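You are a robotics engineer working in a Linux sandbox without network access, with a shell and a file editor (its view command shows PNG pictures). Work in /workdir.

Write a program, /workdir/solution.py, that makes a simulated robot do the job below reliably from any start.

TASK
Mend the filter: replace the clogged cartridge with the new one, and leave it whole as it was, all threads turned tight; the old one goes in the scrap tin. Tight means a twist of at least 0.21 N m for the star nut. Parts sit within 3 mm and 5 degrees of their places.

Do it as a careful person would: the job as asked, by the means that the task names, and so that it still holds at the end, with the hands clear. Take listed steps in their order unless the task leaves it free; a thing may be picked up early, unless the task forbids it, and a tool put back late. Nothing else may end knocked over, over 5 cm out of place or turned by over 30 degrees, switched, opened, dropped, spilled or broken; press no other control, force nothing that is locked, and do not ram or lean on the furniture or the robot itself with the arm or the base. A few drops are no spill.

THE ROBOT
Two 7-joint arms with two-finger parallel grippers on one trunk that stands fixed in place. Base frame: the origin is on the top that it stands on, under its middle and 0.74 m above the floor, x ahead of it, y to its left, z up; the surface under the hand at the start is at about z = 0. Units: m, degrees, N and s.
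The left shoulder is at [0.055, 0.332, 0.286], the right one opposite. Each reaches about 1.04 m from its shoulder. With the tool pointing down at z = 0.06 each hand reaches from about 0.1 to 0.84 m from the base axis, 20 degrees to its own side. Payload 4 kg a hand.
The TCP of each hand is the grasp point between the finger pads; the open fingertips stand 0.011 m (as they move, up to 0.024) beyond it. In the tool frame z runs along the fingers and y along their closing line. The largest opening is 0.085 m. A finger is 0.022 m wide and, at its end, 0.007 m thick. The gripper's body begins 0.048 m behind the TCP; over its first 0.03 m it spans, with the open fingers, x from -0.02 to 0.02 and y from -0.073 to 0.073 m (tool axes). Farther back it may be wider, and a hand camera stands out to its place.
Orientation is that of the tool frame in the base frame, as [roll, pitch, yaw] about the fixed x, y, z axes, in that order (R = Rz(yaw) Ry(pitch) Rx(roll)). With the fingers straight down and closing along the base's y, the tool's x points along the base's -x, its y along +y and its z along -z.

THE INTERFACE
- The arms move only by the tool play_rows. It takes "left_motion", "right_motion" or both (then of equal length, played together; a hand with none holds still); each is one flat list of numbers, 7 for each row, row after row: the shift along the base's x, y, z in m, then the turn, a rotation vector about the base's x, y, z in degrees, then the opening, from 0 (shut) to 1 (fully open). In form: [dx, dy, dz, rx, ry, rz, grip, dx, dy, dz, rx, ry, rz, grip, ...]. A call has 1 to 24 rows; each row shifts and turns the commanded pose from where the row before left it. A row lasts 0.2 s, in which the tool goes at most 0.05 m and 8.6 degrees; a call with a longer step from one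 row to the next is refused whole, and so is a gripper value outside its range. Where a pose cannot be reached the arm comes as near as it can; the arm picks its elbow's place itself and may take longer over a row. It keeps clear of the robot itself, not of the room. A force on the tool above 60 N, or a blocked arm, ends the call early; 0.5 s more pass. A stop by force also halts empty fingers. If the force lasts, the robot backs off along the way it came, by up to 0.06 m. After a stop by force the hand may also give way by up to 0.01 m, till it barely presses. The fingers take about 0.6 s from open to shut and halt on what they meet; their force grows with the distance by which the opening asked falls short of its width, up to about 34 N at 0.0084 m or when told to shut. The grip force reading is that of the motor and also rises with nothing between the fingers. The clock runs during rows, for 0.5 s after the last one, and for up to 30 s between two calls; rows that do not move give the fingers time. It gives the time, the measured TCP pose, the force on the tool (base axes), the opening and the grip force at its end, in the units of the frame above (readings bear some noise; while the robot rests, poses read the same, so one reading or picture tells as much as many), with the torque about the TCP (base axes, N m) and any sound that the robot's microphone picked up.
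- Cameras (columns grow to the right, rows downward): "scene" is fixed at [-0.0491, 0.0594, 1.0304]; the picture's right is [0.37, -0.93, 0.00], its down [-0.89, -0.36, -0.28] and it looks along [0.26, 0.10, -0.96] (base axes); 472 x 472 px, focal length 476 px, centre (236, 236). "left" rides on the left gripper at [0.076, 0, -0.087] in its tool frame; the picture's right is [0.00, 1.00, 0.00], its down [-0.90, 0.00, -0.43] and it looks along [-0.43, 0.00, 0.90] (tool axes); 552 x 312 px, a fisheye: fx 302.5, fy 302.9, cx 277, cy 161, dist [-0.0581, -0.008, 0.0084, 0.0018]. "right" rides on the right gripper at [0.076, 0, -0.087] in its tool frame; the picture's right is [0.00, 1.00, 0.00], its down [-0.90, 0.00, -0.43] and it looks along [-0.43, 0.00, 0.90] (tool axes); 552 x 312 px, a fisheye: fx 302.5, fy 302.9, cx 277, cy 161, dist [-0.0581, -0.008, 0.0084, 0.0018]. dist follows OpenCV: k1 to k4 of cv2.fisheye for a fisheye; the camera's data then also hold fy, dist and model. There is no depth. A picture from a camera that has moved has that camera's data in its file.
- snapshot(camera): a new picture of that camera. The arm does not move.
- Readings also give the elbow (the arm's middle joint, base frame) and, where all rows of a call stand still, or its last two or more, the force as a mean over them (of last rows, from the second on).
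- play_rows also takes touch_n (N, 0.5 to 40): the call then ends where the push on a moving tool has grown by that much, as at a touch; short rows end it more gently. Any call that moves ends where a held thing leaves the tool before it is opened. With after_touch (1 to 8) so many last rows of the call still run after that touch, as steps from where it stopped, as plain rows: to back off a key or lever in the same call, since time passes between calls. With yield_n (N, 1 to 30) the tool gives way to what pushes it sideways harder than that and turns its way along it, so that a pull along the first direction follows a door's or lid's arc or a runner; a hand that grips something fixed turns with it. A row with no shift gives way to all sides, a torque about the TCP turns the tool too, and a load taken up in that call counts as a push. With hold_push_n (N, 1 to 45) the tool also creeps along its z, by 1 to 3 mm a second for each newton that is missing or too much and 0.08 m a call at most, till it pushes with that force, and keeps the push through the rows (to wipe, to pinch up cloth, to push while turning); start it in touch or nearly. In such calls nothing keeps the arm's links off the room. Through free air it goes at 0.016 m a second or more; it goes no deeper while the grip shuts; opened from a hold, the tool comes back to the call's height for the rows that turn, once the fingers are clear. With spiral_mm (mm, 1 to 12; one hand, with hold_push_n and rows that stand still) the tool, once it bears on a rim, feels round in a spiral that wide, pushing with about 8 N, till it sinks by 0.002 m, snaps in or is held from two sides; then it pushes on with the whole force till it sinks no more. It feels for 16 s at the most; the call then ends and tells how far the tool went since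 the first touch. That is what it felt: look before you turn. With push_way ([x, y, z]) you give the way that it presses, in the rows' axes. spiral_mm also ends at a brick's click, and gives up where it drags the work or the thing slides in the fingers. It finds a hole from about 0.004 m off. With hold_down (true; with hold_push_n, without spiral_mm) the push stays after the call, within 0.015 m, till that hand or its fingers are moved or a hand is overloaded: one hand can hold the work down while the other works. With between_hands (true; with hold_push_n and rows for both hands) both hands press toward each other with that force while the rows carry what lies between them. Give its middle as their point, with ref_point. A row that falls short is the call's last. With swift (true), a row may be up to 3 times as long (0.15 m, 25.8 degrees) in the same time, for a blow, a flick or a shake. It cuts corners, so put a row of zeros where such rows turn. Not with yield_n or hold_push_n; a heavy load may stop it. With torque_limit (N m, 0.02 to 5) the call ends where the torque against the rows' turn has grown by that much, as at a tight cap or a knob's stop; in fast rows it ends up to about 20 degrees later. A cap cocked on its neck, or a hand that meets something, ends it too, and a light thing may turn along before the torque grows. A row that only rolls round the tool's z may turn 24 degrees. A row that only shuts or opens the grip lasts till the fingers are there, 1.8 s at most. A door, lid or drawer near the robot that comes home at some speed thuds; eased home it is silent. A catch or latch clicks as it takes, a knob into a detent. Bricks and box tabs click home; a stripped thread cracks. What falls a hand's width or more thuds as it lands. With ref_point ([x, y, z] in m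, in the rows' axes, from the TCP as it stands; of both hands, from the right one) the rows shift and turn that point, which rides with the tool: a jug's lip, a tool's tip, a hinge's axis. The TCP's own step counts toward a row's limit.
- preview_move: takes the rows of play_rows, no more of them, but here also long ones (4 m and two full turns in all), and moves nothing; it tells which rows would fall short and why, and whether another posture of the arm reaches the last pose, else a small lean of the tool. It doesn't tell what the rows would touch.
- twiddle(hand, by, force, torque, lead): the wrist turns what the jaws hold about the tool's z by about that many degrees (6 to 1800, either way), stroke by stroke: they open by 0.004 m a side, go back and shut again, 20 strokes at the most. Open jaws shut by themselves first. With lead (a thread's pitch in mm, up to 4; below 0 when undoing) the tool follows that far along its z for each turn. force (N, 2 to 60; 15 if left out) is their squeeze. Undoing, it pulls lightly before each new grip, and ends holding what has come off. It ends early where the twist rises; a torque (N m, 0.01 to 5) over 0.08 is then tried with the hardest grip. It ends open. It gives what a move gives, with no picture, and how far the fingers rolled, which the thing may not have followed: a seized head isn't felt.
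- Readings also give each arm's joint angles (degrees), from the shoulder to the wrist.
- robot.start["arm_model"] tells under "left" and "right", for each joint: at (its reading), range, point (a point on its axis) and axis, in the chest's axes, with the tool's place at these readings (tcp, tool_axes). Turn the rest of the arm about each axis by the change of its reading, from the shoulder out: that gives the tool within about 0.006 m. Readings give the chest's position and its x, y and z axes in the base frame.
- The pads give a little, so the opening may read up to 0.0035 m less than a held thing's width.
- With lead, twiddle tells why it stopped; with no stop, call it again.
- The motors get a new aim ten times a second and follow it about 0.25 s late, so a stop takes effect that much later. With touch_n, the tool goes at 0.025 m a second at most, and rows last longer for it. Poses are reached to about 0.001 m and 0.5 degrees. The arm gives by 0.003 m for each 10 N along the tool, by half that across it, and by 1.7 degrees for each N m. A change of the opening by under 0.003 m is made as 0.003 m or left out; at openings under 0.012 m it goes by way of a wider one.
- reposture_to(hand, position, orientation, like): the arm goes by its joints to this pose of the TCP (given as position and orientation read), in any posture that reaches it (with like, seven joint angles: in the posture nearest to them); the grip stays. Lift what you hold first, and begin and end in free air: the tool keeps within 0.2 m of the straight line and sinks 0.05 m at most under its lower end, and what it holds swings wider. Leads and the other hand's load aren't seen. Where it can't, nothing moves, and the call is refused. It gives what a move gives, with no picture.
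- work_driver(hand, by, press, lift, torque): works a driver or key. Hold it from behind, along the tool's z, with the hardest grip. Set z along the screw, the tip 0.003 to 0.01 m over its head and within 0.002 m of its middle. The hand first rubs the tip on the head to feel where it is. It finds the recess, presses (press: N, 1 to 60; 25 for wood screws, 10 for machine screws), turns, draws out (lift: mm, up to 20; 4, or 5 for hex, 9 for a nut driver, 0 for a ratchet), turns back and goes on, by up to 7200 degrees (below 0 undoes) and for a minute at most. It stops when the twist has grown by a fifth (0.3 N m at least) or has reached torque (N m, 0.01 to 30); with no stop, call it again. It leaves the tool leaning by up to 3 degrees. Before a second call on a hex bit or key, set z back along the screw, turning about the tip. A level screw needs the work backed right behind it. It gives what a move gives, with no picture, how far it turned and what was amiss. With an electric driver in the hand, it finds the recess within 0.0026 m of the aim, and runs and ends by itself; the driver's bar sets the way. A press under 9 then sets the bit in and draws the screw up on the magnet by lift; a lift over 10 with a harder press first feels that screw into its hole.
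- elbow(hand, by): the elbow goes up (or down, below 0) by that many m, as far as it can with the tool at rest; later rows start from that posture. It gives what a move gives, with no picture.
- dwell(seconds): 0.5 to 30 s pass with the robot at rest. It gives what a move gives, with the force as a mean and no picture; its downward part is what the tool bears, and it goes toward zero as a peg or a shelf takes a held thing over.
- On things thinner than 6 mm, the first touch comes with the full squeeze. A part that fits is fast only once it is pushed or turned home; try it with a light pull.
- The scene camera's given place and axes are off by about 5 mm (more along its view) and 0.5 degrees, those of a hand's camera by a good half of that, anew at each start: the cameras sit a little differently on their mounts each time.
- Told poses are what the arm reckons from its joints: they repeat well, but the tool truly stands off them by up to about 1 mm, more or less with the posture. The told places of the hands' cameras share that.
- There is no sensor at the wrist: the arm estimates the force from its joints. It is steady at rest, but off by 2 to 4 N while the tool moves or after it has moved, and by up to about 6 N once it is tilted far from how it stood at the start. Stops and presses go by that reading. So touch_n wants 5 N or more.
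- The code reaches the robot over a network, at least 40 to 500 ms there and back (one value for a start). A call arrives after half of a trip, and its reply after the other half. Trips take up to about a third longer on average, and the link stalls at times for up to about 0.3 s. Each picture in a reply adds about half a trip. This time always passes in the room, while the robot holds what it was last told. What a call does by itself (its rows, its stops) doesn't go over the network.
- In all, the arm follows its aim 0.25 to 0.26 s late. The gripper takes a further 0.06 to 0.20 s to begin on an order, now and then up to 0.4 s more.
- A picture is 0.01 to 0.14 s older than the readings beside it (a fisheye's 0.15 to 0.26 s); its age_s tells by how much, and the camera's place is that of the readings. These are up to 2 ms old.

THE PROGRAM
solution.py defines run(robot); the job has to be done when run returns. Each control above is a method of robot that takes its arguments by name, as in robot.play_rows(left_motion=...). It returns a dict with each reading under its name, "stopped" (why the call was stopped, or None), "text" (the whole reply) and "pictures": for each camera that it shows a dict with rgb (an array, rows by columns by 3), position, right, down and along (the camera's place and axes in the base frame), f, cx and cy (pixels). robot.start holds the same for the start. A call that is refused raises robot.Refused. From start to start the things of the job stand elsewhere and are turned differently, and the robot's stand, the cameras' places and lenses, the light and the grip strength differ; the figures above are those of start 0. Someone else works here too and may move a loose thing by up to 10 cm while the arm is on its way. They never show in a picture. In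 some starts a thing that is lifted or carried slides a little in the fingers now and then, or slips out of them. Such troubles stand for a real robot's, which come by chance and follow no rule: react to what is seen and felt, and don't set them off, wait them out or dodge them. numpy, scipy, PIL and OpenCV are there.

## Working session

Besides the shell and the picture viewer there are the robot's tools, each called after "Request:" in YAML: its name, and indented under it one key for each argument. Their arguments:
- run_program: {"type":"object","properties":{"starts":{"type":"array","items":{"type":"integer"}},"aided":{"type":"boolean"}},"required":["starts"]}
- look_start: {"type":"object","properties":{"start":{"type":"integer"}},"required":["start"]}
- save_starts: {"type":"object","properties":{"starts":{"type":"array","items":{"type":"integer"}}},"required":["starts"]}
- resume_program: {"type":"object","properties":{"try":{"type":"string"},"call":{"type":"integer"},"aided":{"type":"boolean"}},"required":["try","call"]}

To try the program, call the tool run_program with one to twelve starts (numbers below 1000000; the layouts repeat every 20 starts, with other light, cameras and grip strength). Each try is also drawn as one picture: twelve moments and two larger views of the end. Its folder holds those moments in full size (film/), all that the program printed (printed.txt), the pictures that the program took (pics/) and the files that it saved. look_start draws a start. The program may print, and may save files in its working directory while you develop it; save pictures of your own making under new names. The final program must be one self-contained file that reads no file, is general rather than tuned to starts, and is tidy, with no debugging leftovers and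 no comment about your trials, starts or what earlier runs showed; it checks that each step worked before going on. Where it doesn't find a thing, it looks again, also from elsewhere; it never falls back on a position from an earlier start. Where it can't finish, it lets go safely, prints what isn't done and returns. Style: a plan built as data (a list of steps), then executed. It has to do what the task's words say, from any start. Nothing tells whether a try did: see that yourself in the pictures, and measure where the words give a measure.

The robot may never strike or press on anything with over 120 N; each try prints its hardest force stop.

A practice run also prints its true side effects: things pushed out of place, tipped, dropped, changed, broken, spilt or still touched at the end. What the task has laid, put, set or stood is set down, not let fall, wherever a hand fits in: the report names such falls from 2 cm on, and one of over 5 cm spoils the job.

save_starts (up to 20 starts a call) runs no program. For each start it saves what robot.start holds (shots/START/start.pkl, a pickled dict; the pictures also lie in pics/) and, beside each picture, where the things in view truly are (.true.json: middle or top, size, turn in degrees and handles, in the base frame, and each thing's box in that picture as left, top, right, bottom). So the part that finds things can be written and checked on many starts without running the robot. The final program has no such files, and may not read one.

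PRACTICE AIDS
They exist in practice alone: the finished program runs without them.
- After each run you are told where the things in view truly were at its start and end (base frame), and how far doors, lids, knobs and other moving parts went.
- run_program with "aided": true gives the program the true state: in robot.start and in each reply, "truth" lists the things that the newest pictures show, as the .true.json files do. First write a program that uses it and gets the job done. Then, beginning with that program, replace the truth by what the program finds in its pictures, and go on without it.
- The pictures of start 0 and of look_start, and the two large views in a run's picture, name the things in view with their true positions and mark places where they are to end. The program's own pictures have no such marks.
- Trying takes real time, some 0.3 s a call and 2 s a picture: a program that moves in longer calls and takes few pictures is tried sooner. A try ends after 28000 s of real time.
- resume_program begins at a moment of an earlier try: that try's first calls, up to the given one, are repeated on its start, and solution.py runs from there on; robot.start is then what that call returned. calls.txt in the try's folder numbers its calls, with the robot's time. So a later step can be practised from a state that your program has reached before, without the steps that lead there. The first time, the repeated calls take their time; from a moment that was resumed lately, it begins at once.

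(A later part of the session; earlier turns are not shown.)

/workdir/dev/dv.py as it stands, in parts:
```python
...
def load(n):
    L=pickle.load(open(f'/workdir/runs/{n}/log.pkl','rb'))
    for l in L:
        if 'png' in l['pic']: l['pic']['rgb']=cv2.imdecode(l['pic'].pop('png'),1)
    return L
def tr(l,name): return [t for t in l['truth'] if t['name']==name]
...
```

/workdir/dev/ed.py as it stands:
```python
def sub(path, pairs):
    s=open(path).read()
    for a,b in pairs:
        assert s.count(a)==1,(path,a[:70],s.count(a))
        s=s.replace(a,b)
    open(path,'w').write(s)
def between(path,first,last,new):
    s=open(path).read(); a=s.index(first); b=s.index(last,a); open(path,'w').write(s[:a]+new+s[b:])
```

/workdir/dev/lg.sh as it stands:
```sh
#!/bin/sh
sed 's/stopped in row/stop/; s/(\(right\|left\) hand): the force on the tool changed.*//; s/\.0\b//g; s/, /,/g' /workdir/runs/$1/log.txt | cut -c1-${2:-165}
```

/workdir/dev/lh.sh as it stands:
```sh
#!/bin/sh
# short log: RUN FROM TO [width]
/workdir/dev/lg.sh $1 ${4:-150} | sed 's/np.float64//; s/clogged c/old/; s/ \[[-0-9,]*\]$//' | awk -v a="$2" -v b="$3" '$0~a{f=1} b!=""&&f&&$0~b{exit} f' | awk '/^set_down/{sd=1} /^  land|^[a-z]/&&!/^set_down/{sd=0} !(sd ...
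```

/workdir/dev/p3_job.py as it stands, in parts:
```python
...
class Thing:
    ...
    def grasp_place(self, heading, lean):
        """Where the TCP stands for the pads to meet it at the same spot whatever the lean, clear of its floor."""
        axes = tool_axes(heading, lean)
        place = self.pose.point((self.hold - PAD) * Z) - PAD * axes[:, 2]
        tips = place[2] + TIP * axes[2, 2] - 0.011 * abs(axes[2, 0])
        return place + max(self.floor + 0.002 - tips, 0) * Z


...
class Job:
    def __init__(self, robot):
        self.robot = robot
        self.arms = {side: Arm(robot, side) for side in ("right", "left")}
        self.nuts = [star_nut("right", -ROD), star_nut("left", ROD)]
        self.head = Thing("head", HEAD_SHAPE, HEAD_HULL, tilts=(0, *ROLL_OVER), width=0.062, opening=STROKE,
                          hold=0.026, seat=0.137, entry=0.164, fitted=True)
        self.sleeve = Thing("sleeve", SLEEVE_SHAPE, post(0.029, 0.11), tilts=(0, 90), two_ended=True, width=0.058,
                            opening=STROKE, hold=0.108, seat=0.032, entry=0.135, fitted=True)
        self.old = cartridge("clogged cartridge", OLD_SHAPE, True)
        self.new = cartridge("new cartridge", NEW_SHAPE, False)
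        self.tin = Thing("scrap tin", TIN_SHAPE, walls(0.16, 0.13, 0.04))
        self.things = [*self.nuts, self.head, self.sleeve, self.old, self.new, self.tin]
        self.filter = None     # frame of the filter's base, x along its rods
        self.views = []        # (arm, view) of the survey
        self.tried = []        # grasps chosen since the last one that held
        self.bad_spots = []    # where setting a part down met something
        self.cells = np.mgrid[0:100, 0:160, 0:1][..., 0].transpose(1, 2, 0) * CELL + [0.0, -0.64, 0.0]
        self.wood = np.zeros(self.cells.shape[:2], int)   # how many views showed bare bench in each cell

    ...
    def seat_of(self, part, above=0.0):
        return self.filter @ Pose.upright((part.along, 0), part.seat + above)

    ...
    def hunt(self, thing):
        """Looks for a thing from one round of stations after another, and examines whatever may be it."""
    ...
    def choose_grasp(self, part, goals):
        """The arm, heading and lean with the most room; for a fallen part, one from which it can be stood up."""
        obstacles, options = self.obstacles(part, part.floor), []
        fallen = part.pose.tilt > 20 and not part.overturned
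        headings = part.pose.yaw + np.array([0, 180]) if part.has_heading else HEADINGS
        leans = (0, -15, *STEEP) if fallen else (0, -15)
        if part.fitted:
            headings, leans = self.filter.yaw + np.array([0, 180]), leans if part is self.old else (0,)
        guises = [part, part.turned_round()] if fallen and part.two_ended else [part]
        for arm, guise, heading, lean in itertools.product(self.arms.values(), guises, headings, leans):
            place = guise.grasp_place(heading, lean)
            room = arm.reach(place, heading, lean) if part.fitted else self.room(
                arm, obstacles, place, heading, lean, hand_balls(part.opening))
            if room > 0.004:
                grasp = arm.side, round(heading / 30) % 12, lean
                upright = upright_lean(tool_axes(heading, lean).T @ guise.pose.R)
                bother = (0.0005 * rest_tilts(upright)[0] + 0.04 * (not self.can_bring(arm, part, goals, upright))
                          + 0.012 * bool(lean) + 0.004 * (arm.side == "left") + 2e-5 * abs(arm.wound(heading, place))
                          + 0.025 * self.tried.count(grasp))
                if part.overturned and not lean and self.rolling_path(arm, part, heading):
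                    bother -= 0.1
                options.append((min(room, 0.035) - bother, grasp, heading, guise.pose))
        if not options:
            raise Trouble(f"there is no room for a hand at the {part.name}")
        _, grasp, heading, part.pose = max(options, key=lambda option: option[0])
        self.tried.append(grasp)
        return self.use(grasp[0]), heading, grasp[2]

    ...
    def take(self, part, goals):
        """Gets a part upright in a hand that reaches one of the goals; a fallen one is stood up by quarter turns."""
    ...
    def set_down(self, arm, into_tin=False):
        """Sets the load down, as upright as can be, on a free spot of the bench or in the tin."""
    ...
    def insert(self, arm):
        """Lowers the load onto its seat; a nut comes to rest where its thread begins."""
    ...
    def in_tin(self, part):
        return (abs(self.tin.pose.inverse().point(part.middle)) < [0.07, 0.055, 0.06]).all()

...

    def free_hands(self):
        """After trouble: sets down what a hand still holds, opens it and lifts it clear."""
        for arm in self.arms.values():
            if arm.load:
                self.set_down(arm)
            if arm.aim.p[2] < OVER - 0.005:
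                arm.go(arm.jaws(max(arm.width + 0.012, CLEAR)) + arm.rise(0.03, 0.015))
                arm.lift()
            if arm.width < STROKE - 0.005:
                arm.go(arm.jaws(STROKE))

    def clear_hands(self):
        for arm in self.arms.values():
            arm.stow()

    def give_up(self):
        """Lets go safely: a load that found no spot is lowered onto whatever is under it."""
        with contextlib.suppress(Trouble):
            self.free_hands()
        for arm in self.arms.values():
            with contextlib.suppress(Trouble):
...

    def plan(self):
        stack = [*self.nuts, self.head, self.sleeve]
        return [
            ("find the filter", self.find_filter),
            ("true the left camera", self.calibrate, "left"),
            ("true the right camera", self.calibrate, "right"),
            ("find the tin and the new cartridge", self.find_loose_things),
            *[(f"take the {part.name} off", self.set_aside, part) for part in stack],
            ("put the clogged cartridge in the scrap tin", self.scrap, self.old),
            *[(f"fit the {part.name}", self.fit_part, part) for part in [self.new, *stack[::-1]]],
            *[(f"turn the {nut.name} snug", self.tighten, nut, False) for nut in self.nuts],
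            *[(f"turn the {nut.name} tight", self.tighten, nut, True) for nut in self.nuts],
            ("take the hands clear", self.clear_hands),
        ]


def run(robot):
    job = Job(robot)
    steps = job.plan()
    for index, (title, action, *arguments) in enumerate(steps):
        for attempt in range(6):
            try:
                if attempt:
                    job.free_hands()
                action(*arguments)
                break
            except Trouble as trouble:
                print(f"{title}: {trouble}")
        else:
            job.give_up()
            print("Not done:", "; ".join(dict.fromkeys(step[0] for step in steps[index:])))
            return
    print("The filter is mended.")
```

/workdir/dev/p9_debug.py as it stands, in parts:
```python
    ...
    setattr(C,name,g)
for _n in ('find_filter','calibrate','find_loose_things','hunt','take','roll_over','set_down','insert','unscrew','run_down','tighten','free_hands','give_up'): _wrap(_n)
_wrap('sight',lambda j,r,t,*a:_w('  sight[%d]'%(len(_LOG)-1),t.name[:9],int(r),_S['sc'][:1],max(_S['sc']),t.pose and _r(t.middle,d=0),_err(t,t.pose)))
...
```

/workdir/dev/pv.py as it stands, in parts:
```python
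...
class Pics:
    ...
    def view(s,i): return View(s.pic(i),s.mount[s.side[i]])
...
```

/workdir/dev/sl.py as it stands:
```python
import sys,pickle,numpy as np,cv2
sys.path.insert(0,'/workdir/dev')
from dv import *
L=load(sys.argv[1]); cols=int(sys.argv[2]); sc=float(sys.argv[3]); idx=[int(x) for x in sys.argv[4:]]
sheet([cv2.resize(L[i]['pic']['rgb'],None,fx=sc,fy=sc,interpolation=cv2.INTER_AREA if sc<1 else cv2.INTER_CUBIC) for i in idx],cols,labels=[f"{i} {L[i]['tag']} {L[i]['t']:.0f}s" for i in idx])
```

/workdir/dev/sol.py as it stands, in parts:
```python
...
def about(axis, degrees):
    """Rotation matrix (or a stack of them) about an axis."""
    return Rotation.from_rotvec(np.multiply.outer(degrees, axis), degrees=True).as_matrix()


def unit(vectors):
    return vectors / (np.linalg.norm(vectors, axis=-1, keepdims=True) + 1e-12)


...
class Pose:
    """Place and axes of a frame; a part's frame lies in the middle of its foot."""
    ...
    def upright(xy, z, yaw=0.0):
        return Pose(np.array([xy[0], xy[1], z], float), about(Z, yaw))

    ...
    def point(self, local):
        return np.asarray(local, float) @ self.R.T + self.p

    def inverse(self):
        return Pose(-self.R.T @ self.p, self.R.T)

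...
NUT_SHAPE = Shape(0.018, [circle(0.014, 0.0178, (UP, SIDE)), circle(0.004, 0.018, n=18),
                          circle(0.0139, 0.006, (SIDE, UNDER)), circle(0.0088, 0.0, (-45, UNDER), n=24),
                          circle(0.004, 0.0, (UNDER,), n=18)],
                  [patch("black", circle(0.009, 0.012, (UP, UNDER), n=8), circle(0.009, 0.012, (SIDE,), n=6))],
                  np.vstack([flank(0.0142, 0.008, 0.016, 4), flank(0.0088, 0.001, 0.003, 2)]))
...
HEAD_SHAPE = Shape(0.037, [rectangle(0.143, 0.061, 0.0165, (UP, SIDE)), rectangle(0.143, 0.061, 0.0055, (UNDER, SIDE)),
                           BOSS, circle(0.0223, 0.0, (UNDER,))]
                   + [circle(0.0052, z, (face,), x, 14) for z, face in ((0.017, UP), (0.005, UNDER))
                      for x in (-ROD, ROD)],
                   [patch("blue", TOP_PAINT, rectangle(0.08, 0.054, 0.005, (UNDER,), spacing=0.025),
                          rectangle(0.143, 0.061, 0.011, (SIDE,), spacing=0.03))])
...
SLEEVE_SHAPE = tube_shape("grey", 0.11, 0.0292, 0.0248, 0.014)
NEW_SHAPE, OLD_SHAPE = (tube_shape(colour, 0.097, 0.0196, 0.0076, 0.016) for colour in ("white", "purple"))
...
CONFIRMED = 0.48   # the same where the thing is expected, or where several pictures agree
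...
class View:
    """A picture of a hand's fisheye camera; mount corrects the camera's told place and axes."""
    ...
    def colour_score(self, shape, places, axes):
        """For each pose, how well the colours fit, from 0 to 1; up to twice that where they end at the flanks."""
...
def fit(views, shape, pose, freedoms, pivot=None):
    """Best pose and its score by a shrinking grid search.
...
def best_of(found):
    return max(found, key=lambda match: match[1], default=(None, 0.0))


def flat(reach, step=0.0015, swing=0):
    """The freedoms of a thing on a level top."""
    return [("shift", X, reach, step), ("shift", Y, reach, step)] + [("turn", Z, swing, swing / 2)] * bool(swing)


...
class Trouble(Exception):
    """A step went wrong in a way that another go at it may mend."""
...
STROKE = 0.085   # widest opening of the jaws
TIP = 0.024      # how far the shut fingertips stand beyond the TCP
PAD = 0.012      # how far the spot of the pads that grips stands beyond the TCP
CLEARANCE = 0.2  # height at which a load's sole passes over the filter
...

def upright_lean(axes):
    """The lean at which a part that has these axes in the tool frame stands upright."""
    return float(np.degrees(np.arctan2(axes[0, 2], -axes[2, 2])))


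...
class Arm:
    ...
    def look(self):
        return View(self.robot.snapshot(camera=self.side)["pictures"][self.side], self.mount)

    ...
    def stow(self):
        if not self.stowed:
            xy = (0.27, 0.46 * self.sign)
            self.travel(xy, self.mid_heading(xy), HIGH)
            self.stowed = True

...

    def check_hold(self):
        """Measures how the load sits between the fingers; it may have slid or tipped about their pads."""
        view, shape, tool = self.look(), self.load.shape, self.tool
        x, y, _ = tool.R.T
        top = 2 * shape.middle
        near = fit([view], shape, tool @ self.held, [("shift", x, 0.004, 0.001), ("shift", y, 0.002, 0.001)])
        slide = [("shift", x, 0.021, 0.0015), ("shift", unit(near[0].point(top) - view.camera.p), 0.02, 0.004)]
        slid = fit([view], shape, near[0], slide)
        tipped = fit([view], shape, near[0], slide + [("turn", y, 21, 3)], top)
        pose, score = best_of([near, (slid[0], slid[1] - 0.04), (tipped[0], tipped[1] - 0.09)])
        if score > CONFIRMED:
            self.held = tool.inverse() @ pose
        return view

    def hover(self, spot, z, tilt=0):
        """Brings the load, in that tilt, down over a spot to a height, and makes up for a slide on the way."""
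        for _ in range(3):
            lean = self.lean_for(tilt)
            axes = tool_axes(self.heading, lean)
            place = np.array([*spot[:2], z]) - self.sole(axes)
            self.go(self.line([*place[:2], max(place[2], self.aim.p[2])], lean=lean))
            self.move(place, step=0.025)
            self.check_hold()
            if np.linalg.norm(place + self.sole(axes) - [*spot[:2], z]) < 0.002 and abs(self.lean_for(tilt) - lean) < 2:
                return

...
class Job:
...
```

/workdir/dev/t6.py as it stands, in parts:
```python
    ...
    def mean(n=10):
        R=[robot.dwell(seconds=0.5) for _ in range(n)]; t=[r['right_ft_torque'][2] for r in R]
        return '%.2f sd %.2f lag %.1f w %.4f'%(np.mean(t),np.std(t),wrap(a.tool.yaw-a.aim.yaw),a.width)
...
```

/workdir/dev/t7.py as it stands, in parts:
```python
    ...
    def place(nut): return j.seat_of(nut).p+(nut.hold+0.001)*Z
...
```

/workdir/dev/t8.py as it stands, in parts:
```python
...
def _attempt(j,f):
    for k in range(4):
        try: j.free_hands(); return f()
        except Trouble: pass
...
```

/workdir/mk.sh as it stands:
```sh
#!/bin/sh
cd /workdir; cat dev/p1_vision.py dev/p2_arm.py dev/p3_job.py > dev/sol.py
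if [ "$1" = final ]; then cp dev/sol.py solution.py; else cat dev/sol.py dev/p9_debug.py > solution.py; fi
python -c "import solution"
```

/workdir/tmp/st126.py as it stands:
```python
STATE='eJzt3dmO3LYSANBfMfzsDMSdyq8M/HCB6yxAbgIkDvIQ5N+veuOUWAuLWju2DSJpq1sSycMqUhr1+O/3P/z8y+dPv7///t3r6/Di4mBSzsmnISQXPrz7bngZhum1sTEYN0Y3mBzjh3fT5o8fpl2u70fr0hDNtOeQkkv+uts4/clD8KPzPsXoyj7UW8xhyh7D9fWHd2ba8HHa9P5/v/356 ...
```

```bash
cd /workdir; cat > tmp/h1.py <<'E'
import sys; sys.path.insert(0,'/workdir/dev')
from dv import *
L=load('037_start126')
for i in (25,26,38):
    l=L[i]; v=View(l['pic'],l['mount']); t=tr(l,'filter head')[0]; c=np.array(t['centre'])
    R=about(Z,t['yaw']); p=Pose(c-R@HEAD_SHAPE.middle,R)
    r=fit([v],HEAD_SHAPE,p,flat(0.002,0.001,1)+[('shift',Z,0.002,0.001)])
    print(i,t['tilt'],round(r[1],2),np.round((r[0].p-p.p)*1000,1),l['w'], v.colour_score(HEAD_SHAPE,r[0].p[None],r[0].R[None]), l['pic'].get('age_s'))
E
python tmp/h1.py; python dev/sl.py 037_start126 2 1.0 26 38
```

```text
25 0 0.63 [-0.3 -0.9 -1.4] 0.0848 [0.9] 0.187
26 0 0.71 [ 0.4 -1.2 -0.1] 0.0619 [0.85] 0.205
38 0 0.65 [-0.9 -0.7 -1.4] 0.0619 [0.89] 0.21
```

View /workdir/tmp/m.png

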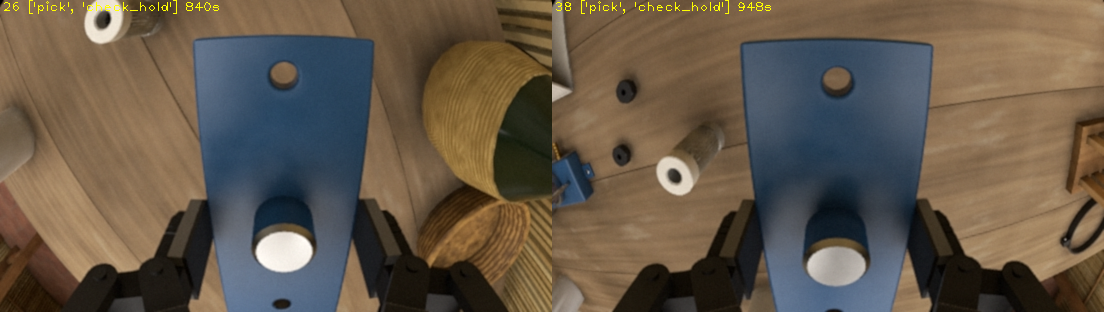

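```bash
cd /workdir; cat > tmp/h2.py <<'E'
import sys,time; sys.path.insert(0,'/workdir/dev')
from dv import *
from multiprocessing import Pool
SH={'head':('filter head',HEAD_SHAPE),'sleeve':('clear sleeve',SLEEVE_SHAPE),'new cartridge':('new cartridge',NEW_SHAPE),'clogged cartridge':('clogged cartridge',OLD_SHAPE)}
def old(view,shape,tool,start):
    x,y,_=tool.R.T; top=2*shape.middle
    near=fit([view],shape,start,[("shift",x,0.004,0.001),("shift",y,0.002,0.001)])
    slide=[("shift",x,0.021,0.0015),("shift",unit(near[0].point(top)-view.camera.p),0.02,0.004)]
    slid=fit([view],shape,near[0],slide); tipped=fit([view],shape,near[0],slide+[("turn",y,21,3)],top)
    return best_of([near,(slid[0],slid[1]-0.04),(tipped[0],tipped[1]-0.09)])
def new(view,shape,tool,start):
    x,y,_=tool.R.T; top=2*shape.middle
    slide=[("shift",x,0.021,0.0015),("shift",unit(start.point(top)-view.camera.p),0.02,0.004)]
    found=[]
    for fr,doubt in (([],0),(slide,0.04),(slide+[("turn",y,21,3)],0.09)):
        pose,score=fit([view],shape,fit([view],shape,start,fr,top)[0],[("shift",x,0.004,0.001),("shift",y,0.002,0.001)])
        found.append((pose,score-doubt))
    return best_of(found)
def new2(view,shape,tool,start):
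    x,y,_=tool.R.T; top=2*shape.middle; across=("shift",y,0.001,0.001)
    near=fit([view],shape,start,[("shift",x,0.004,0.001),across])
    slide=[("shift",x,0.021,0.0015),("shift",unit(start.point(top)-view.camera.p),0.02,0.004)]
    slid=fit([view],shape,start,slide+[across]); tipped=fit([view],shape,slid[0],slide+[("turn",y,21,3)],top)
    return best_of([near,(slid[0],slid[1]-0.04),(tipped[0],tipped[1]-0.09)])
def job(r):
    out=[]
    for l in load(r):
        if l['tag']!=['pick','check_hold'] and l['tag']!=['insert','check_hold']: continue
        n,shape=SH.get(l['load'],('star nut',NUT_SHAPE)); T=tr(l,n)
        if not T: continue
        t=min(T,key=lambda t:np.linalg.norm(np.array(t['centre'])-l['p']))
        if t['tilt']>3 or l['R'][2,2]>-0.99: continue
        tool=Pose(l['p'],l['R']); v=View(l['pic'],l['mount']); h=Pose(*l['held']); c=np.array(t['centre'])
        loc=(c-l['p'])@l['R']; h.p=h.p+(loc-h.point(shape.middle))*[1,0,1]; h.p[1]-=h.point(shape.middle)[1]
        for k,d in enumerate(((0,0,0),(0,0,-0.007),(0.008,0,0),(-0.005,0,-0.006))):
            s=tool@Pose(h.p+d,h.R); row=[]
            for f in (old,new,new2):
                p,sc=f(v,shape,tool,s)
                if sc<=CONFIRMED: p=s
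                e=(p.point(shape.middle)-c)@l['R']; row.append((np.hypot(e[0],e[1])*1000,abs(e[2])*1000))
            out.append((n,k,row))
    return out
R=[r for r in '025_start73 025_start74 025_start75 025_start76 025_start77 026_start94 037_start126 017_start43 017_start46'.split()]
with Pool(4) as p: O=sum(p.map(job,R),[])
for n in sorted({o[0] for o in O}):
    for k in range(4):
        a=np.array([o[2] for o in O if o[0]==n and o[1]==k])
        print(n[:8],k,len(a),'xy',a[...,0].mean(0).round(1),'z',a[...,1].mean(0).round(1),'bad',((a[...,0]>2.5)|(a[...,1]>4)).sum(0))
E
./mk.sh; nproc; time OMP_NUM_THREADS=1 timeout 550 python tmp/h2.py
```

```text
2
clear sl 0 15 xy [0.8 0.8 0.8] z [0. 0. 0.] bad [0 0 0]
clear sl 1 15 xy [2.  0.8 0.8] z [1.4 0.4 0.3] bad [4 0 0]
clear sl 2 15 xy [2.4 0.8 0.8] z [1.4 0.3 0.3] bad [3 0 0]
clear sl 3 15 xy [4.5 0.8 0.7] z [4.1 0.4 0.3] bad [8 0 0]
clogged  0 25 xy [1.7 1.8 1.8] z [1.1 1.3 1.3] bad [5 6 6]
clogged  1 25 xy [1.4 2.1 2.2] z [1.3 2.  2.2] bad [ 2  9 10]
clogged  2 25 xy [1.7 2.1 2.2] z [1.9 2.  2.2] bad [ 1  8 10]
clogged  3 25 xy [2.  2.2 2.2] z [2.2 2.  2.1] bad [ 5  9 10]
filter h 0 16 xy [1. 1. 1.] z [0. 0. 0.] bad [0 0 0]
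filter h 1 16 xy [0.5 0.9 0.9] z [7.  0.6 0.6] bad [16  0  0]
filter h 2 16 xy [0.9 1.  0.9] z [0.6 0.5 0.6] bad [0 0 0]
filter h 3 16 xy [5.  0.9 0.9] z [6.  0.6 0.6] bad [16  0  0]
new cart 0 8 xy [0.9 0.9 0.9] z [0. 0. 0.] bad [0 0 0]
new cart 1 8 xy [1.6 0.7 0.8] z [1.7 1.  1.1] bad [1 0 0]
new cart 2 8 xy [0.8 0.8 0.8] z [1.1 1.  1.1] bad [0 0 0]
new cart 3 8 xy [1.7 0.8 0.8] z [0.8 1.1 1.1] bad [1 0 0]
star nut 0 28 xy [1. 1. 1.] z [0. 0. 0.] bad [0 0 0]
star nut 1 28 xy [1.2 1.1 1.1] z [0.9 0.8 0.7] bad [1 0 0]
star nut 2 28 xy [6.3 1.1 1.1] z [2.7 0.7 0.7] bad [21  0  1]
star nut 3 28 xy [1.3 1.1 1.1] z [1.1 0.8 0.7] bad [2 0 0]
real	1m58.985s
user	3m20.162s
sys	0m20.079s
```

```bash
cd /workdir; python - <<'E'
import sys; sys.path.insert(0,'dev')
from ed import *
between('dev/p2_arm.py','    def check_hold(self):','    def hover(','''    def check_hold(self):
        """Measures how the load sits between the fingers; it may have slid or tipped about their pads."""
        view, shape, tool = self.look(), self.load.shape, self.tool
        x, y, _ = tool.R.T
        last, top, found = tool @ self.held, 2 * shape.middle, []
        slide = [("shift", x, 0.021, 0.0015), ("shift", unit(last.point(top) - view.camera.p), 0.02, 0.004)]
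        for freedoms, doubt in (([], 0.0), (slide, 0.04), (slide + [("turn", y, 21, 3)], 0.09)):
            rough, _ = fit([view], shape, last, freedoms, top)
            pose, score = fit([view], shape, rough, [("shift", x, 0.004, 0.001), ("shift", y, 0.002, 0.001)])
            found.append((pose, score - doubt))
        pose, score = best_of(found)
        if score > CONFIRMED:
            self.held = tool.inverse() @ pose
        return view

''')
sub('dev/p2_arm.py',[
('TIP = 0.024      # how far the shut fingertips stand beyond the TCP\n',''),
('def upright_lean(axes):','''def fingertips(opening):
    """How far the fingertips stand beyond the TCP; they come forward as they shut."""
    return 0.024 - 0.013 * (opening / STROKE) ** 3


def upright_lean(axes):''')])
sub('dev/p3_job.py',[
('tips = place[2] + TIP * axes[2, 2]','tips = place[2] + fingertips(self.width) * axes[2, 2]'),
('hold=0.026, seat=0.137','hold=0.0225, seat=0.137'),
('''        self.bad_spots = []    # where setting a part down met something
''','''        self.bad_spots = []    # where setting a part down met something
        self.crowded = None    # the part at which no hand found room
'''),
('''        if not options:
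            raise Trouble(f"there is no room for a hand''','''        if not options:
            self.crowded = part
            raise Trouble(f"there is no room for a hand'''),
('''    def free_hands(self):
        """After trouble: sets down what a hand still holds, opens it and lifts it clear."""
''','''    def clear_hands(self):
        for arm in self.arms.values():
            arm.stow()

    # ------------------------------------------------------------ after trouble

    def free_hands(self):
        """Sets down what a hand still holds, opens it and lifts it clear."""
'''),
('''    def clear_hands(self):
        for arm in self.arms.values():
            arm.stow()

    def give_up''','''    def make_room(self, part):
        """Looks again for the loose part next to a crowded one, and moves it off if it still stands there."""
        gaps = {other: np.linalg.norm(other.middle - part.middle) for other in self.things
                if other.seat and other is not part and not other.fitted and not self.in_tin(other)}
        if gaps and min(gaps.values()) < 0.15:
            other = min(gaps, key=gaps.get)
            before = other.middle
            self.hunt(other)
            if np.linalg.norm(other.middle - before) < 0.02:
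                self.set_down(self.take(other, self.seat_of(other).p[None]))

    def recover(self):
        self.free_hands()
        part, self.crowded = self.crowded, None
        if part:
            self.make_room(part)

    def give_up'''),
('''                if attempt:
                    job.free_hands()''','''                if attempt:
                    job.recover()'''),
('''    def plan(self):''','''    # ------------------------------------------------------------ the plan

    def plan(self):'''),
])
s=open('dev/p9_debug.py').read().replace("'free_hands','give_up')","'free_hands','make_room','give_up')"); open('dev/p9_debug.py','w').write(s)
s=open('dev/t8.py').read().replace("try: j.free_hands(); return f()","try: j.recover(); return f()"); open('dev/t8.py','w').write(s)
E
grep -n "TIP" dev/p*.py; ./mk.sh; awk 'length>120{print FILENAME": "FNR}' dev/p[123]*.py; python -m pyflakes dev/sol.py 2>&1 | head
```

```text
python3.13: No module named pyflakes
```

```bash
cd /workdir; tail -3 runs/037_start126/calls.txt; cat > dev/t10.py <<'E'


# resumed from a saved state: the rest of the job
import json,zlib,base64
_plan=Job.plan
def _rest(j):
    s=json.loads(zlib.decompress(base64.b64decode(STATE))); j.filter=Pose(*map(np.array,s['filter'])); j.wood=np.array(s['wood'])
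    for k,m in s['mount'].items(): j.arms[k].mount=np.array(m)
    for t,(p,R,f,l) in zip(j.things,s['things']): t.pose=Pose(np.array(p),np.array(R)); t.fitted=f; t.lost=l
    j.head.pose=Pose.upright((0.32,-0.4),0.0); j.head.lost=True
    return [("again",j.fit_dummy)]+_plan(j)[6:]
Job.fit_dummy=lambda j:j.set_down(j.take(j.head,j.seat_of(j.head).p[None]))
Job.plan=_rest
E
(cat dev/sol.py dev/p9_debug.py tmp/st126.py dev/t10.py) > solution.py; python -c "import solution"
```

```text
398 1015.0 s snapshot
399 1026.5 s play_rows
400 1028.2 s play_rows
```

Request:
resume_program:
  try: "037_start126"
  call: 400
  aided: true

```text
start 126: the program ran to its end; ended at 1115 s after 32 calls; force stops 0; side effects: flt head was dropped, not set down; picture: runs/038_start126/film.png
truly, at the start (base frame, m): new cartridge middle [0.357, -0.335, 0.049], turned 169.0 degrees; clear sleeve middle [0.36, 0.0, 0.087], turned -90.0 degrees; filter head middle [0.36, 0.0, 0.155], turned -90.0 degrees; star nut middle [0.36, 0.058, 0.163], turned -90.0 degrees; star nut middle [0.36, -0.058, 0.163], turned -90.0 degrees; clogged cartridge middle [0.36, 0.0, 0.087], turned -90.0 degrees; flt scrap top [0.344, 0.192, 0.004], turned -77.0 degrees; scrap tin middle [0.344, 0.192, 0.02], turned -77.0 degrees
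truly, at the end (base frame, m): new cartridge middle [0.357, -0.335, 0.049], turned 169.0 degrees; clear sleeve middle [0.36, 0.0, 0.087], turned -90.0 degrees; filter head middle [0.172, -0.454, 0.031], turned 170.0 degrees; star nut middle [0.446, -0.244, 0.009], turned -56.0 degrees; star nut middle [0.369, -0.195, 0.009], turned -29.0 degrees; clogged cartridge middle [0.36, 0.0, 0.087], turned -90.0 degrees; flt scrap top [0.344, 0.192, 0.004], turned -77.0 degrees
again: there is no room for a hand at the head
again: there is no room for a hand at the head
again: there is no room for a hand at the head
again: there is no room for a hand at the head
again: there is no room for a hand at the head
again: there is no room for a hand at the head
Not done: again; take the head off; take the sleeve off; put the clogged cartridge in the scrap tin; fit the new cartridge; fit the sleeve; fit the head; fit the left star nut; fit the right star nut; turn the right star nut snug; turn the left star nut snug; turn the right star nut tight; turn the left star nut tight; take the hands clear
```

```bash
cd /workdir; dev/lh.sh $(ls runs | tail -1) . "" 130 | grep -v "twiddle\|between\|land" | head -150
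```

```text
take ['head'] #0 0s
hunt ['head'] #0 0s
   #5 1045s reposture_to None None None [319.5,-399.6,419.3]
TROUBLE #29 1100s the right arm fell short of its aim
     last: ('right',[180,-356,267],[0.5,-1.6,0],[-4,-26,5,132,2,73,95],'','')
  examine[5] [173,-455,31] 0.65 [172,-455,31] err [-0,-1,0] tilt 90/90 yaw 0.9
TROUBLE #29 1100s there is no room for a hand at the head
     last: ('right',[180,-356,267],[0.5,-1.6,0],[-4,-26,5,132,2,73,95],'','')
free_hands [] #29 1100s
make_room ['head'] #31 1110s
take ['head'] #31 1110s
TROUBLE #31 1110s there is no room for a hand at the head
     last: ('right',[180,-356,310],[0.6,0.2,-1.2],[-4,-27,4,125,2,82,95],'','')
free_hands [] #31 1110s
make_room ['head'] #31 1110s
take ['head'] #31 1110s
TROUBLE #31 1110s there is no room for a hand at the head
     last: ('right',[180,-356,310],[0.6,0.2,-1.2],[-4,-27,4,125,2,82,95],'','')
free_hands [] #31 1110s
make_room ['head'] #31 1110s
take ['head'] #31 1110s
TROUBLE #31 1110s there is no room for a hand at the head
     last: ('right',[180,-356,310],[0.6,0.2,-1.2],[-4,-27,4,125,2,82,95],'','')
free_hands [] #31 1110s
make_room ['head'] #31 1110s
take ['head'] #31 1110s
TROUBLE #31 1110s there is no room for a hand at the head
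     last: ('right',[180,-356,310],[0.6,0.2,-1.2],[-4,-27,4,125,2,82,95],'','')
free_hands [] #31 1110s
make_room ['head'] #31 1110s
take ['head'] #31 1110s
TROUBLE #31 1110s there is no room for a hand at the head
     last: ('right',[180,-356,310],[0.6,0.2,-1.2],[-4,-27,4,125,2,82,95],'','')
give_up [] #31 1110s
free_hands [] #31 1110s
END 32 calls 1114.6 s; cpu 15 elbow y,z 0.3381 0.6371 q1 124
```

```bash
cd /workdir; ./mk.sh final; cp solution.py dev/sol_v5.py; for f in p1_vision p2_arm p3_job; do cp dev/$f.py dev/v5_$f.py; done; wc -l solution.py
```

```text
1417 solution.py
```

Request:
run_program:
  starts: [130,131,132,133,134,135,136,137,138,139,140,141]

```text
start 130: the program ran to its end; ended at 1067 s after 446 calls; force stops 0; side effects: none; picture: runs/039_start130/film.png
truly, at the start (base frame, m): new cartridge middle [0.377, -0.257, 0.049], turned -162.0 degrees; clear sleeve middle [0.36, -0.1, 0.087], turned -90.0 degrees; filter head middle [0.36, -0.1, 0.155], turned -90.0 degrees; star nut middle [0.36, -0.042, 0.163], turned -90.0 degrees; star nut middle [0.36, -0.158, 0.163], turned -90.0 degrees; clogged cartridge middle [0.36, -0.1, 0.087], turned -90.0 degrees; flt scrap top [0.304, 0.223, 0.004], turned -65.0 degrees; wine filter leaflet middle [0.585, -0.174, 0.133], turned -101.0 degrees
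truly, at the end (base frame, m): new cartridge middle [0.359, -0.1, 0.087], turned -41.0 degrees; clear sleeve middle [0.36, -0.1, 0.087], turned -95.0 degrees; filter head middle [0.36, -0.099, 0.156], turned -90.0 degrees; star nut middle [0.36, -0.042, 0.163], turned 60.0 degrees; star nut middle [0.36, -0.158, 0.163], turned 74.0 degrees; clogged cartridge middle [0.306, 0.223, 0.053], turned -120.0 degrees; flt scrap top [0.304, 0.223, 0.004], turned -65.0 degrees
The filter is mended.

start 131: the program ran to its end; ended at 1081 s after 443 calls; force stops 0; side effects: none; picture: runs/039_start131/film.png
truly, at the start (base frame, m): new cartridge middle [0.234, -0.242, 0.049], turned 110.0 degrees; clear sleeve middle [0.36, -0.1, 0.087], turned -90.0 degrees; filter head middle [0.36, -0.1, 0.155], turned -90.0 degrees; star nut middle [0.36, -0.042, 0.163], turned -90.0 degrees; star nut middle [0.36, -0.158, 0.163], turned -90.0 degrees; clogged cartridge middle [0.36, -0.1, 0.087], turned -90.0 degrees; flt scrap top [0.228, 0.16, 0.004], turned -79.0 degrees; wine filter leaflet middle [0.564, -0.148, 0.133], turned -106.0 degrees
truly, at the end (base frame, m): new cartridge middle [0.361, -0.1, 0.087], turned 80.0 degrees; clear sleeve middle [0.36, -0.1, 0.087], turned -60.0 degrees; filter head middle [0.361, -0.099, 0.156], turned -90.0 degrees; star nut middle [0.36, -0.042, 0.163], turned 41.0 degrees; star nut middle [0.36, -0.158, 0.163], turned 14.0 degrees; clogged cartridge middle [0.228, 0.162, 0.053], turned -90.0 degrees; flt scrap top [0.228, 0.16, 0.004], turned -79.0 degrees
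The filter is mended.

start 132: the program ran to its end; ended at 1137 s after 482 calls; force stops 0; side effects: none; picture: runs/039_start132/film.png
truly, at the start (base frame, m): new cartridge middle [0.209, 0.073, 0.049], turned 171.0 degrees; clear sleeve middle [0.31, 0.1, 0.087], turned -90.0 degrees; filter head middle [0.31, 0.1, 0.155], turned -90.0 degrees; star nut middle [0.31, 0.158, 0.163], turned -90.0 degrees; star nut middle [0.31, 0.042, 0.163], turned -90.0 degrees; clogged cartridge middle [0.31, 0.1, 0.087], turned -90.0 degrees; flt scrap top [0.227, 0.355, 0.004], turned -107.0 degrees; wine filter leaflet middle [0.516, 0.116, 0.133], turned -90.0 degrees; scrap tin middle [0.227, 0.355, 0.02], turned -107.0 degrees
truly, at the end (base frame, m): 
put the clogged cartridge in the scrap tin: the clogged cartridge slipped out of the fingers
The filter is mended.

start 133: the program ran to its end; ended at 1265 s after 500 calls; force stops 0; side effects: none; picture: runs/039_start133/film.png
truly, at the start (base frame, m): new cartridge middle [0.402, -0.244, 0.049], turned 107.0 degrees; clear sleeve middle [0.31, -0.15, 0.087], turned -90.0 degrees; filter head middle [0.31, -0.15, 0.155], turned -90.0 degrees; star nut middle [0.31, -0.092, 0.163], turned -90.0 degrees; star nut middle [0.31, -0.208, 0.163], turned -90.0 degrees; clogged cartridge middle [0.31, -0.15, 0.087], turned -90.0 degrees; flt scrap top [0.424, 0.18, 0.004], turned -85.0 degrees; wine filter leaflet middle [0.56, -0.248, 0.133], turned -94.0 degrees; scrap tin middle [0.424, 0.18, 0.02], turned -85.0 degrees
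truly, at the end (base frame, m): new cartridge middle [0.31, -0.15, 0.087], turned 168.0 degrees; clear sleeve middle [0.31, -0.15, 0.087], turned -60.0 degrees; filter head middle [0.31, -0.149, 0.156], turned -90.0 degrees; star nut middle [0.31, -0.092, 0.163], turned 61.0 degrees; star nut middle [0.31, -0.208, 0.163], turned 43.0 degrees; clogged cartridge middle [0.428, 0.163, 0.053], turned -120.0 degrees; flt scrap top [0.424, 0.18, 0.004], turned -85.0 degrees
fit the head: the head slipped out of the fingers
The filter is mended.

start 134: the program ran to its end; ended at 1096 s after 473 calls; force stops 0; side effects: none; picture: runs/039_start134/film.png
truly, at the start (base frame, m): new cartridge middle [0.315, -0.228, 0.049], turned -87.0 degrees; clear sleeve middle [0.31, -0.05, 0.087], turned -90.0 degrees; filter head middle [0.31, -0.05, 0.155], turned -90.0 degrees; star nut middle [0.31, 0.008, 0.163], turned -90.0 degrees; star nut middle [0.31, -0.108, 0.163], turned -90.0 degrees; clogged cartridge middle [0.31, -0.05, 0.087], turned -90.0 degrees; flt scrap top [0.252, 0.269, 0.004], turned -94.0 degrees; wine filter leaflet middle [0.484, -0.182, 0.133], turned -89.0 degrees
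truly, at the end (base frame, m): new cartridge middle [0.31, -0.05, 0.087], turned -27.0 degrees; clear sleeve middle [0.31, -0.05, 0.087], turned -60.0 degrees; filter head middle [0.31, -0.049, 0.156], turned -90.0 degrees; star nut middle [0.31, 0.008, 0.163], turned 51.0 degrees; star nut middle [0.31, -0.108, 0.163], turned 21.0 degrees; clogged cartridge middle [0.262, 0.244, 0.053], turned -119.0 degrees; flt scrap top [0.252, 0.269, 0.004], turned -94.0 degrees
take the right star nut off: the right star nut slipped out of the fingers
The filter is mended.

start 135: the program ran to its end; ended at 1106 s after 486 calls; force stops 0; side effects: none; picture: runs/039_start135/film.png
truly, at the start (base frame, m): new cartridge middle [0.472, -0.251, 0.049], turned 127.0 degrees; clear sleeve middle [0.31, -0.05, 0.087], turned -90.0 degrees; filter head middle [0.31, -0.05, 0.155], turned -90.0 degrees; star nut middle [0.31, 0.008, 0.163], turned -90.0 degrees; star nut middle [0.31, -0.108, 0.163], turned -90.0 degrees; clogged cartridge middle [0.31, -0.05, 0.087], turned -90.0 degrees; flt scrap top [0.269, 0.126, 0.004], turned -78.0 degrees; wine filter leaflet middle [0.567, 0.067, 0.133], turned -85.0 degrees; scrap tin middle [0.269, 0.126, 0.02], turned -78.0 degrees
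truly, at the end (base frame, m): new cartridge middle [0.31, -0.05, 0.087], turned -143.0 degrees; clear sleeve middle [0.311, -0.05, 0.087], turned 116.0 degrees; filter head middle [0.311, -0.049, 0.156], turned -90.0 degrees; star nut middle [0.31, 0.008, 0.163], turned 26.0 degrees; star nut middle [0.31, -0.108, 0.163], turned 32.0 degrees; clogged cartridge middle [0.272, 0.131, 0.053], turned -150.0 degrees; flt scrap top [0.269, 0.126, 0.004], turned -78.0 degrees
The filter is mended.

start 136: the program ran to its end; ended at 987 s after 445 calls; force stops 0; side effects: none; picture: runs/039_start136/film.png
truly, at the start (base frame, m): new cartridge middle [0.261, -0.103, 0.049], turned 85.0 degrees; clear sleeve middle [0.36, 0.0, 0.087], turned -90.0 degrees; filter head middle [0.36, 0.0, 0.155], turned -90.0 degrees; star nut middle [0.36, 0.058, 0.163], turned -90.0 degrees; star nut middle [0.36, -0.058, 0.163], turned -90.0 degrees; clogged cartridge middle [0.36, 0.0, 0.087], turned -90.0 degrees; flt scrap top [0.466, 0.311, 0.004], turned -62.0 degrees; wine filter leaflet middle [0.558, -0.049, 0.133], turned -78.0 degrees
truly, at the end (base frame, m): new cartridge middle [0.36, 0.0, 0.087], turned 115.0 degrees; clear sleeve middle [0.36, 0.0, 0.087], turned -90.0 degrees; filter head middle [0.359, 0.0, 0.156], turned -90.0 degrees; star nut middle [0.36, 0.058, 0.163], turned -5.0 degrees; star nut middle [0.36, -0.058, 0.163], turned -4.0 degrees; clogged cartridge middle [0.465, 0.314, 0.053], turned 0.0 degrees; flt scrap top [0.466, 0.311, 0.004], turned -62.0 degrees
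The filter is mended.

start 137: the program ran to its end; ended at 1285 s after 503 calls; force stops 0; side effects: none; picture: runs/039_start137/film.png
truly, at the start (base frame, m): new cartridge middle [0.264, -0.21, 0.049], turned -121.0 degrees; clear sleeve middle [0.31, -0.05, 0.087], turned -90.0 degrees; filter head middle [0.31, -0.05, 0.155], turned -90.0 degrees; star nut middle [0.31, 0.008, 0.163], turned -90.0 degrees; star nut middle [0.31, -0.108, 0.163], turned -90.0 degrees; clogged cartridge middle [0.31, -0.05, 0.087], turned -90.0 degrees; flt scrap top [0.237, 0.188, 0.004], turned -61.0 degrees; wine filter leaflet middle [0.551, -0.088, 0.133], turned -90.0 degrees; scrap tin middle [0.237, 0.188, 0.02], turned -61.0 degrees
truly, at the end (base frame, m): new cartridge middle [0.311, -0.05, 0.087], turned -60.0 degrees; clear sleeve middle [0.31, -0.05, 0.087], turned -60.0 degrees; filter head middle [0.31, -0.05, 0.156], turned -91.0 degrees; star nut middle [0.31, 0.008, 0.163], turned 60.0 degrees; star nut middle [0.31, -0.108, 0.163], turned -40.0 degrees; clogged cartridge middle [0.24, 0.187, 0.053], turned -120.0 degrees; flt scrap top [0.237, 0.188, 0.004], turned -61.0 degrees
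The filter is mended.

start 138: the program ran to its end; ended at 1080 s after 442 calls; force stops 0; side effects: none; picture: runs/039_start138/film.png
truly, at the start (base frame, m): new cartridge middle [0.343, -0.089, 0.049], turned 91.0 degrees; clear sleeve middle [0.36, 0.05, 0.087], turned -90.0 degrees; filter head middle [0.36, 0.05, 0.155], turned -90.0 degrees; star nut middle [0.36, 0.108, 0.163], turned -90.0 degrees; star nut middle [0.36, -0.008, 0.163], turned -90.0 degrees; clogged cartridge middle [0.36, 0.05, 0.087], turned -90.0 degrees; flt scrap top [0.389, 0.405, 0.004], turned -56.0 degrees; wine filter leaflet middle [0.606, -0.043, 0.133], turned -98.0 degrees
truly, at the end (base frame, m): new cartridge middle [0.36, 0.05, 0.087], turned 151.0 degrees; clear sleeve middle [0.36, 0.051, 0.087], turned -89.0 degrees; filter head middle [0.361, 0.05, 0.156], turned -90.0 degrees; star nut middle [0.36, 0.108, 0.163], turned -46.0 degrees; star nut middle [0.36, -0.008, 0.163], turned 70.0 degrees; clogged cartridge middle [0.386, 0.403, 0.053], turned 0.0 degrees; flt scrap top [0.389, 0.405, 0.004], turned -56.0 degrees; scrap tin middle [0.389, 0.405, 0.02], turned -56.0 degrees
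The filter is mended.

start 139: the program ran to its end; ended at 1074 s after 452 calls; force stops 0; side effects: none; picture: runs/039_start139/film.png
truly, at the start (base frame, m): new cartridge middle [0.253, -0.224, 0.049], turned 39.0 degrees; clear sleeve middle [0.36, 0.1, 0.087], turned -90.0 degrees; filter head middle [0.36, 0.1, 0.155], turned -90.0 degrees; star nut middle [0.36, 0.158, 0.163], turned -90.0 degrees; star nut middle [0.36, 0.042, 0.163], turned -90.0 degrees; clogged cartridge middle [0.36, 0.1, 0.087], turned -90.0 degrees; flt scrap top [0.402, 0.414, 0.004], turned -82.0 degrees; wine filter leaflet middle [0.575, 0.073, 0.133], turned -78.0 degrees; scrap tin middle [0.402, 0.414, 0.02], turned -82.0 degrees
truly, at the end (base frame, m): new cartridge middle [0.36, 0.1, 0.087], turned 9.0 degrees; clear sleeve middle [0.36, 0.1, 0.087], turned -90.0 degrees; filter head middle [0.36, 0.1, 0.156], turned -91.0 degrees; star nut middle [0.36, 0.158, 0.163], turned -28.0 degrees; star nut middle [0.36, 0.042, 0.163], turned -43.0 degrees; clogged cartridge middle [0.399, 0.406, 0.053], turned 30.0 degrees; flt scrap top [0.402, 0.414, 0.004], turned -82.0 degrees; scrap tin middle [0.402, 0.414, 0.02], turned -82.0 degrees
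The filter is mended.

start 140: the program ran to its end; ended at 1219 s after 442 calls; force stops 0; side effects: none; picture: runs/039_start140/film.png
truly, at the start (base frame, m): new cartridge middle [0.204, -0.147, 0.049], turned -167.0 degrees; clear sleeve middle [0.31, 0.05, 0.087], turned -90.0 degrees; filter head middle [0.31, 0.05, 0.155], turned -90.0 degrees; star nut middle [0.31, 0.108, 0.163], turned -90.0 degrees; star nut middle [0.31, -0.008, 0.163], turned -90.0 degrees; clogged cartridge middle [0.31, 0.05, 0.087], turned -90.0 degrees; flt scrap top [0.232, 0.348, 0.004], turned -53.0 degrees; wine filter leaflet middle [0.535, 0.167, 0.133], turned -103.0 degrees; scrap tin middle [0.232, 0.348, 0.02], turned -53.0 degrees
truly, at the end (base frame, m): new cartridge middle [0.31, 0.05, 0.087], turned 164.0 degrees; clear sleeve middle [0.31, 0.05, 0.087], turned -90.0 degrees; filter head middle [0.311, 0.05, 0.156], turned -90.0 degrees; star nut middle [0.31, 0.108, 0.163], turned -14.0 degrees; star nut middle [0.31, -0.008, 0.163], turned 16.0 degrees; clogged cartridge middle [0.232, 0.343, 0.053], turned 0.0 degrees; flt scrap top [0.232, 0.348, 0.004], turned -53.0 degrees; scrap tin middle [0.232, 0.348, 0.02], turned -53.0 degrees
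The filter is mended.

start 141: the program ran to its end; ended at 1110 s after 492 calls; force stops 0; side effects: none; picture: runs/039_start141/film.png
truly, at the start (base frame, m): new cartridge middle [0.236, -0.272, 0.049], turned 19.0 degrees; clear sleeve middle [0.36, 0.0, 0.087], turned -90.0 degrees; filter head middle [0.36, 0.0, 0.155], turned -90.0 degrees; star nut middle [0.36, 0.058, 0.163], turned -90.0 degrees; star nut middle [0.36, -0.058, 0.163], turned -90.0 degrees; clogged cartridge middle [0.36, 0.0, 0.087], turned -90.0 degrees; flt scrap top [0.287, 0.247, 0.004], turned -60.0 degrees; wine filter leaflet middle [0.579, 0.065, 0.133], turned -84.0 degrees; scrap tin middle [0.287, 0.247, 0.02], turned -60.0 degrees
truly, at the end (base frame, m): new cartridge middle [0.36, 0.001, 0.087], turned 79.0 degrees; clear sleeve middle [0.36, 0.0, 0.087], turned -89.0 degrees; filter head middle [0.36, 0.001, 0.156], turned -90.0 degrees; star nut middle [0.36, 0.058, 0.163], turned 58.0 degrees; star nut middle [0.36, -0.058, 0.163], turned 30.0 degrees; clogged cartridge middle [0.297, 0.234, 0.053], turned -90.0 degrees; flt scrap top [0.287, 0.247, 0.004], turned -60.0 degrees
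fit the left star nut: the left star nut is not between the fingers
The filter is mended.
```

```bash
cd /workdir; cmp solution.py dev/sol_v5.py && echo same; ls runs/039_start132/pics | grep png | wc -l; ls runs/039_start132/film; cat dev/ps.py; cat runs/039_start132/printed.txt
```

```text
same
107
00_0s.png
01_38s.png
02_80s.png
03_122s.png
04_188s.png
05_266s.png
06_382s.png
07_528s.png
08_721s.png
09_846s.png
10_1018s.png
11_1137s.png
import sys,glob,json,numpy as np,cv2
sys.path.insert(0,'/workdir/dev')
from dv import sheet
d='/workdir/runs/'+sys.argv[1]; F=sorted(f for f in glob.glob(d+'/pics/*.png') if not f.split('/')[-1].startswith('000'))
if len(sys.argv)==2:
    for i,f in enumerate(F):
        j=json.load(open(f[:-3]+'json')); print(i,f.split('/')[-1][:-4],np.round(j['position'],2).tolist(),end=' | ')
    sys.exit()
cols=int(sys.argv[2]); sc=float(sys.argv[3]); idx=[int(x) for x in sys.argv[4:]]
sheet([cv2.resize(cv2.imread(F[i])[...,::-1],None,fx=sc,fy=sc,interpolation=cv2.INTER_AREA if sc<1 else cv2.INTER_CUBIC) for i in idx],cols,labels=[f"{i} {F[i].split('/')[-1][:-4]}" for i in idx])
put the clogged cartridge in the scrap tin: the clogged cartridge slipped out of the fingers
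The filter is mended.
```

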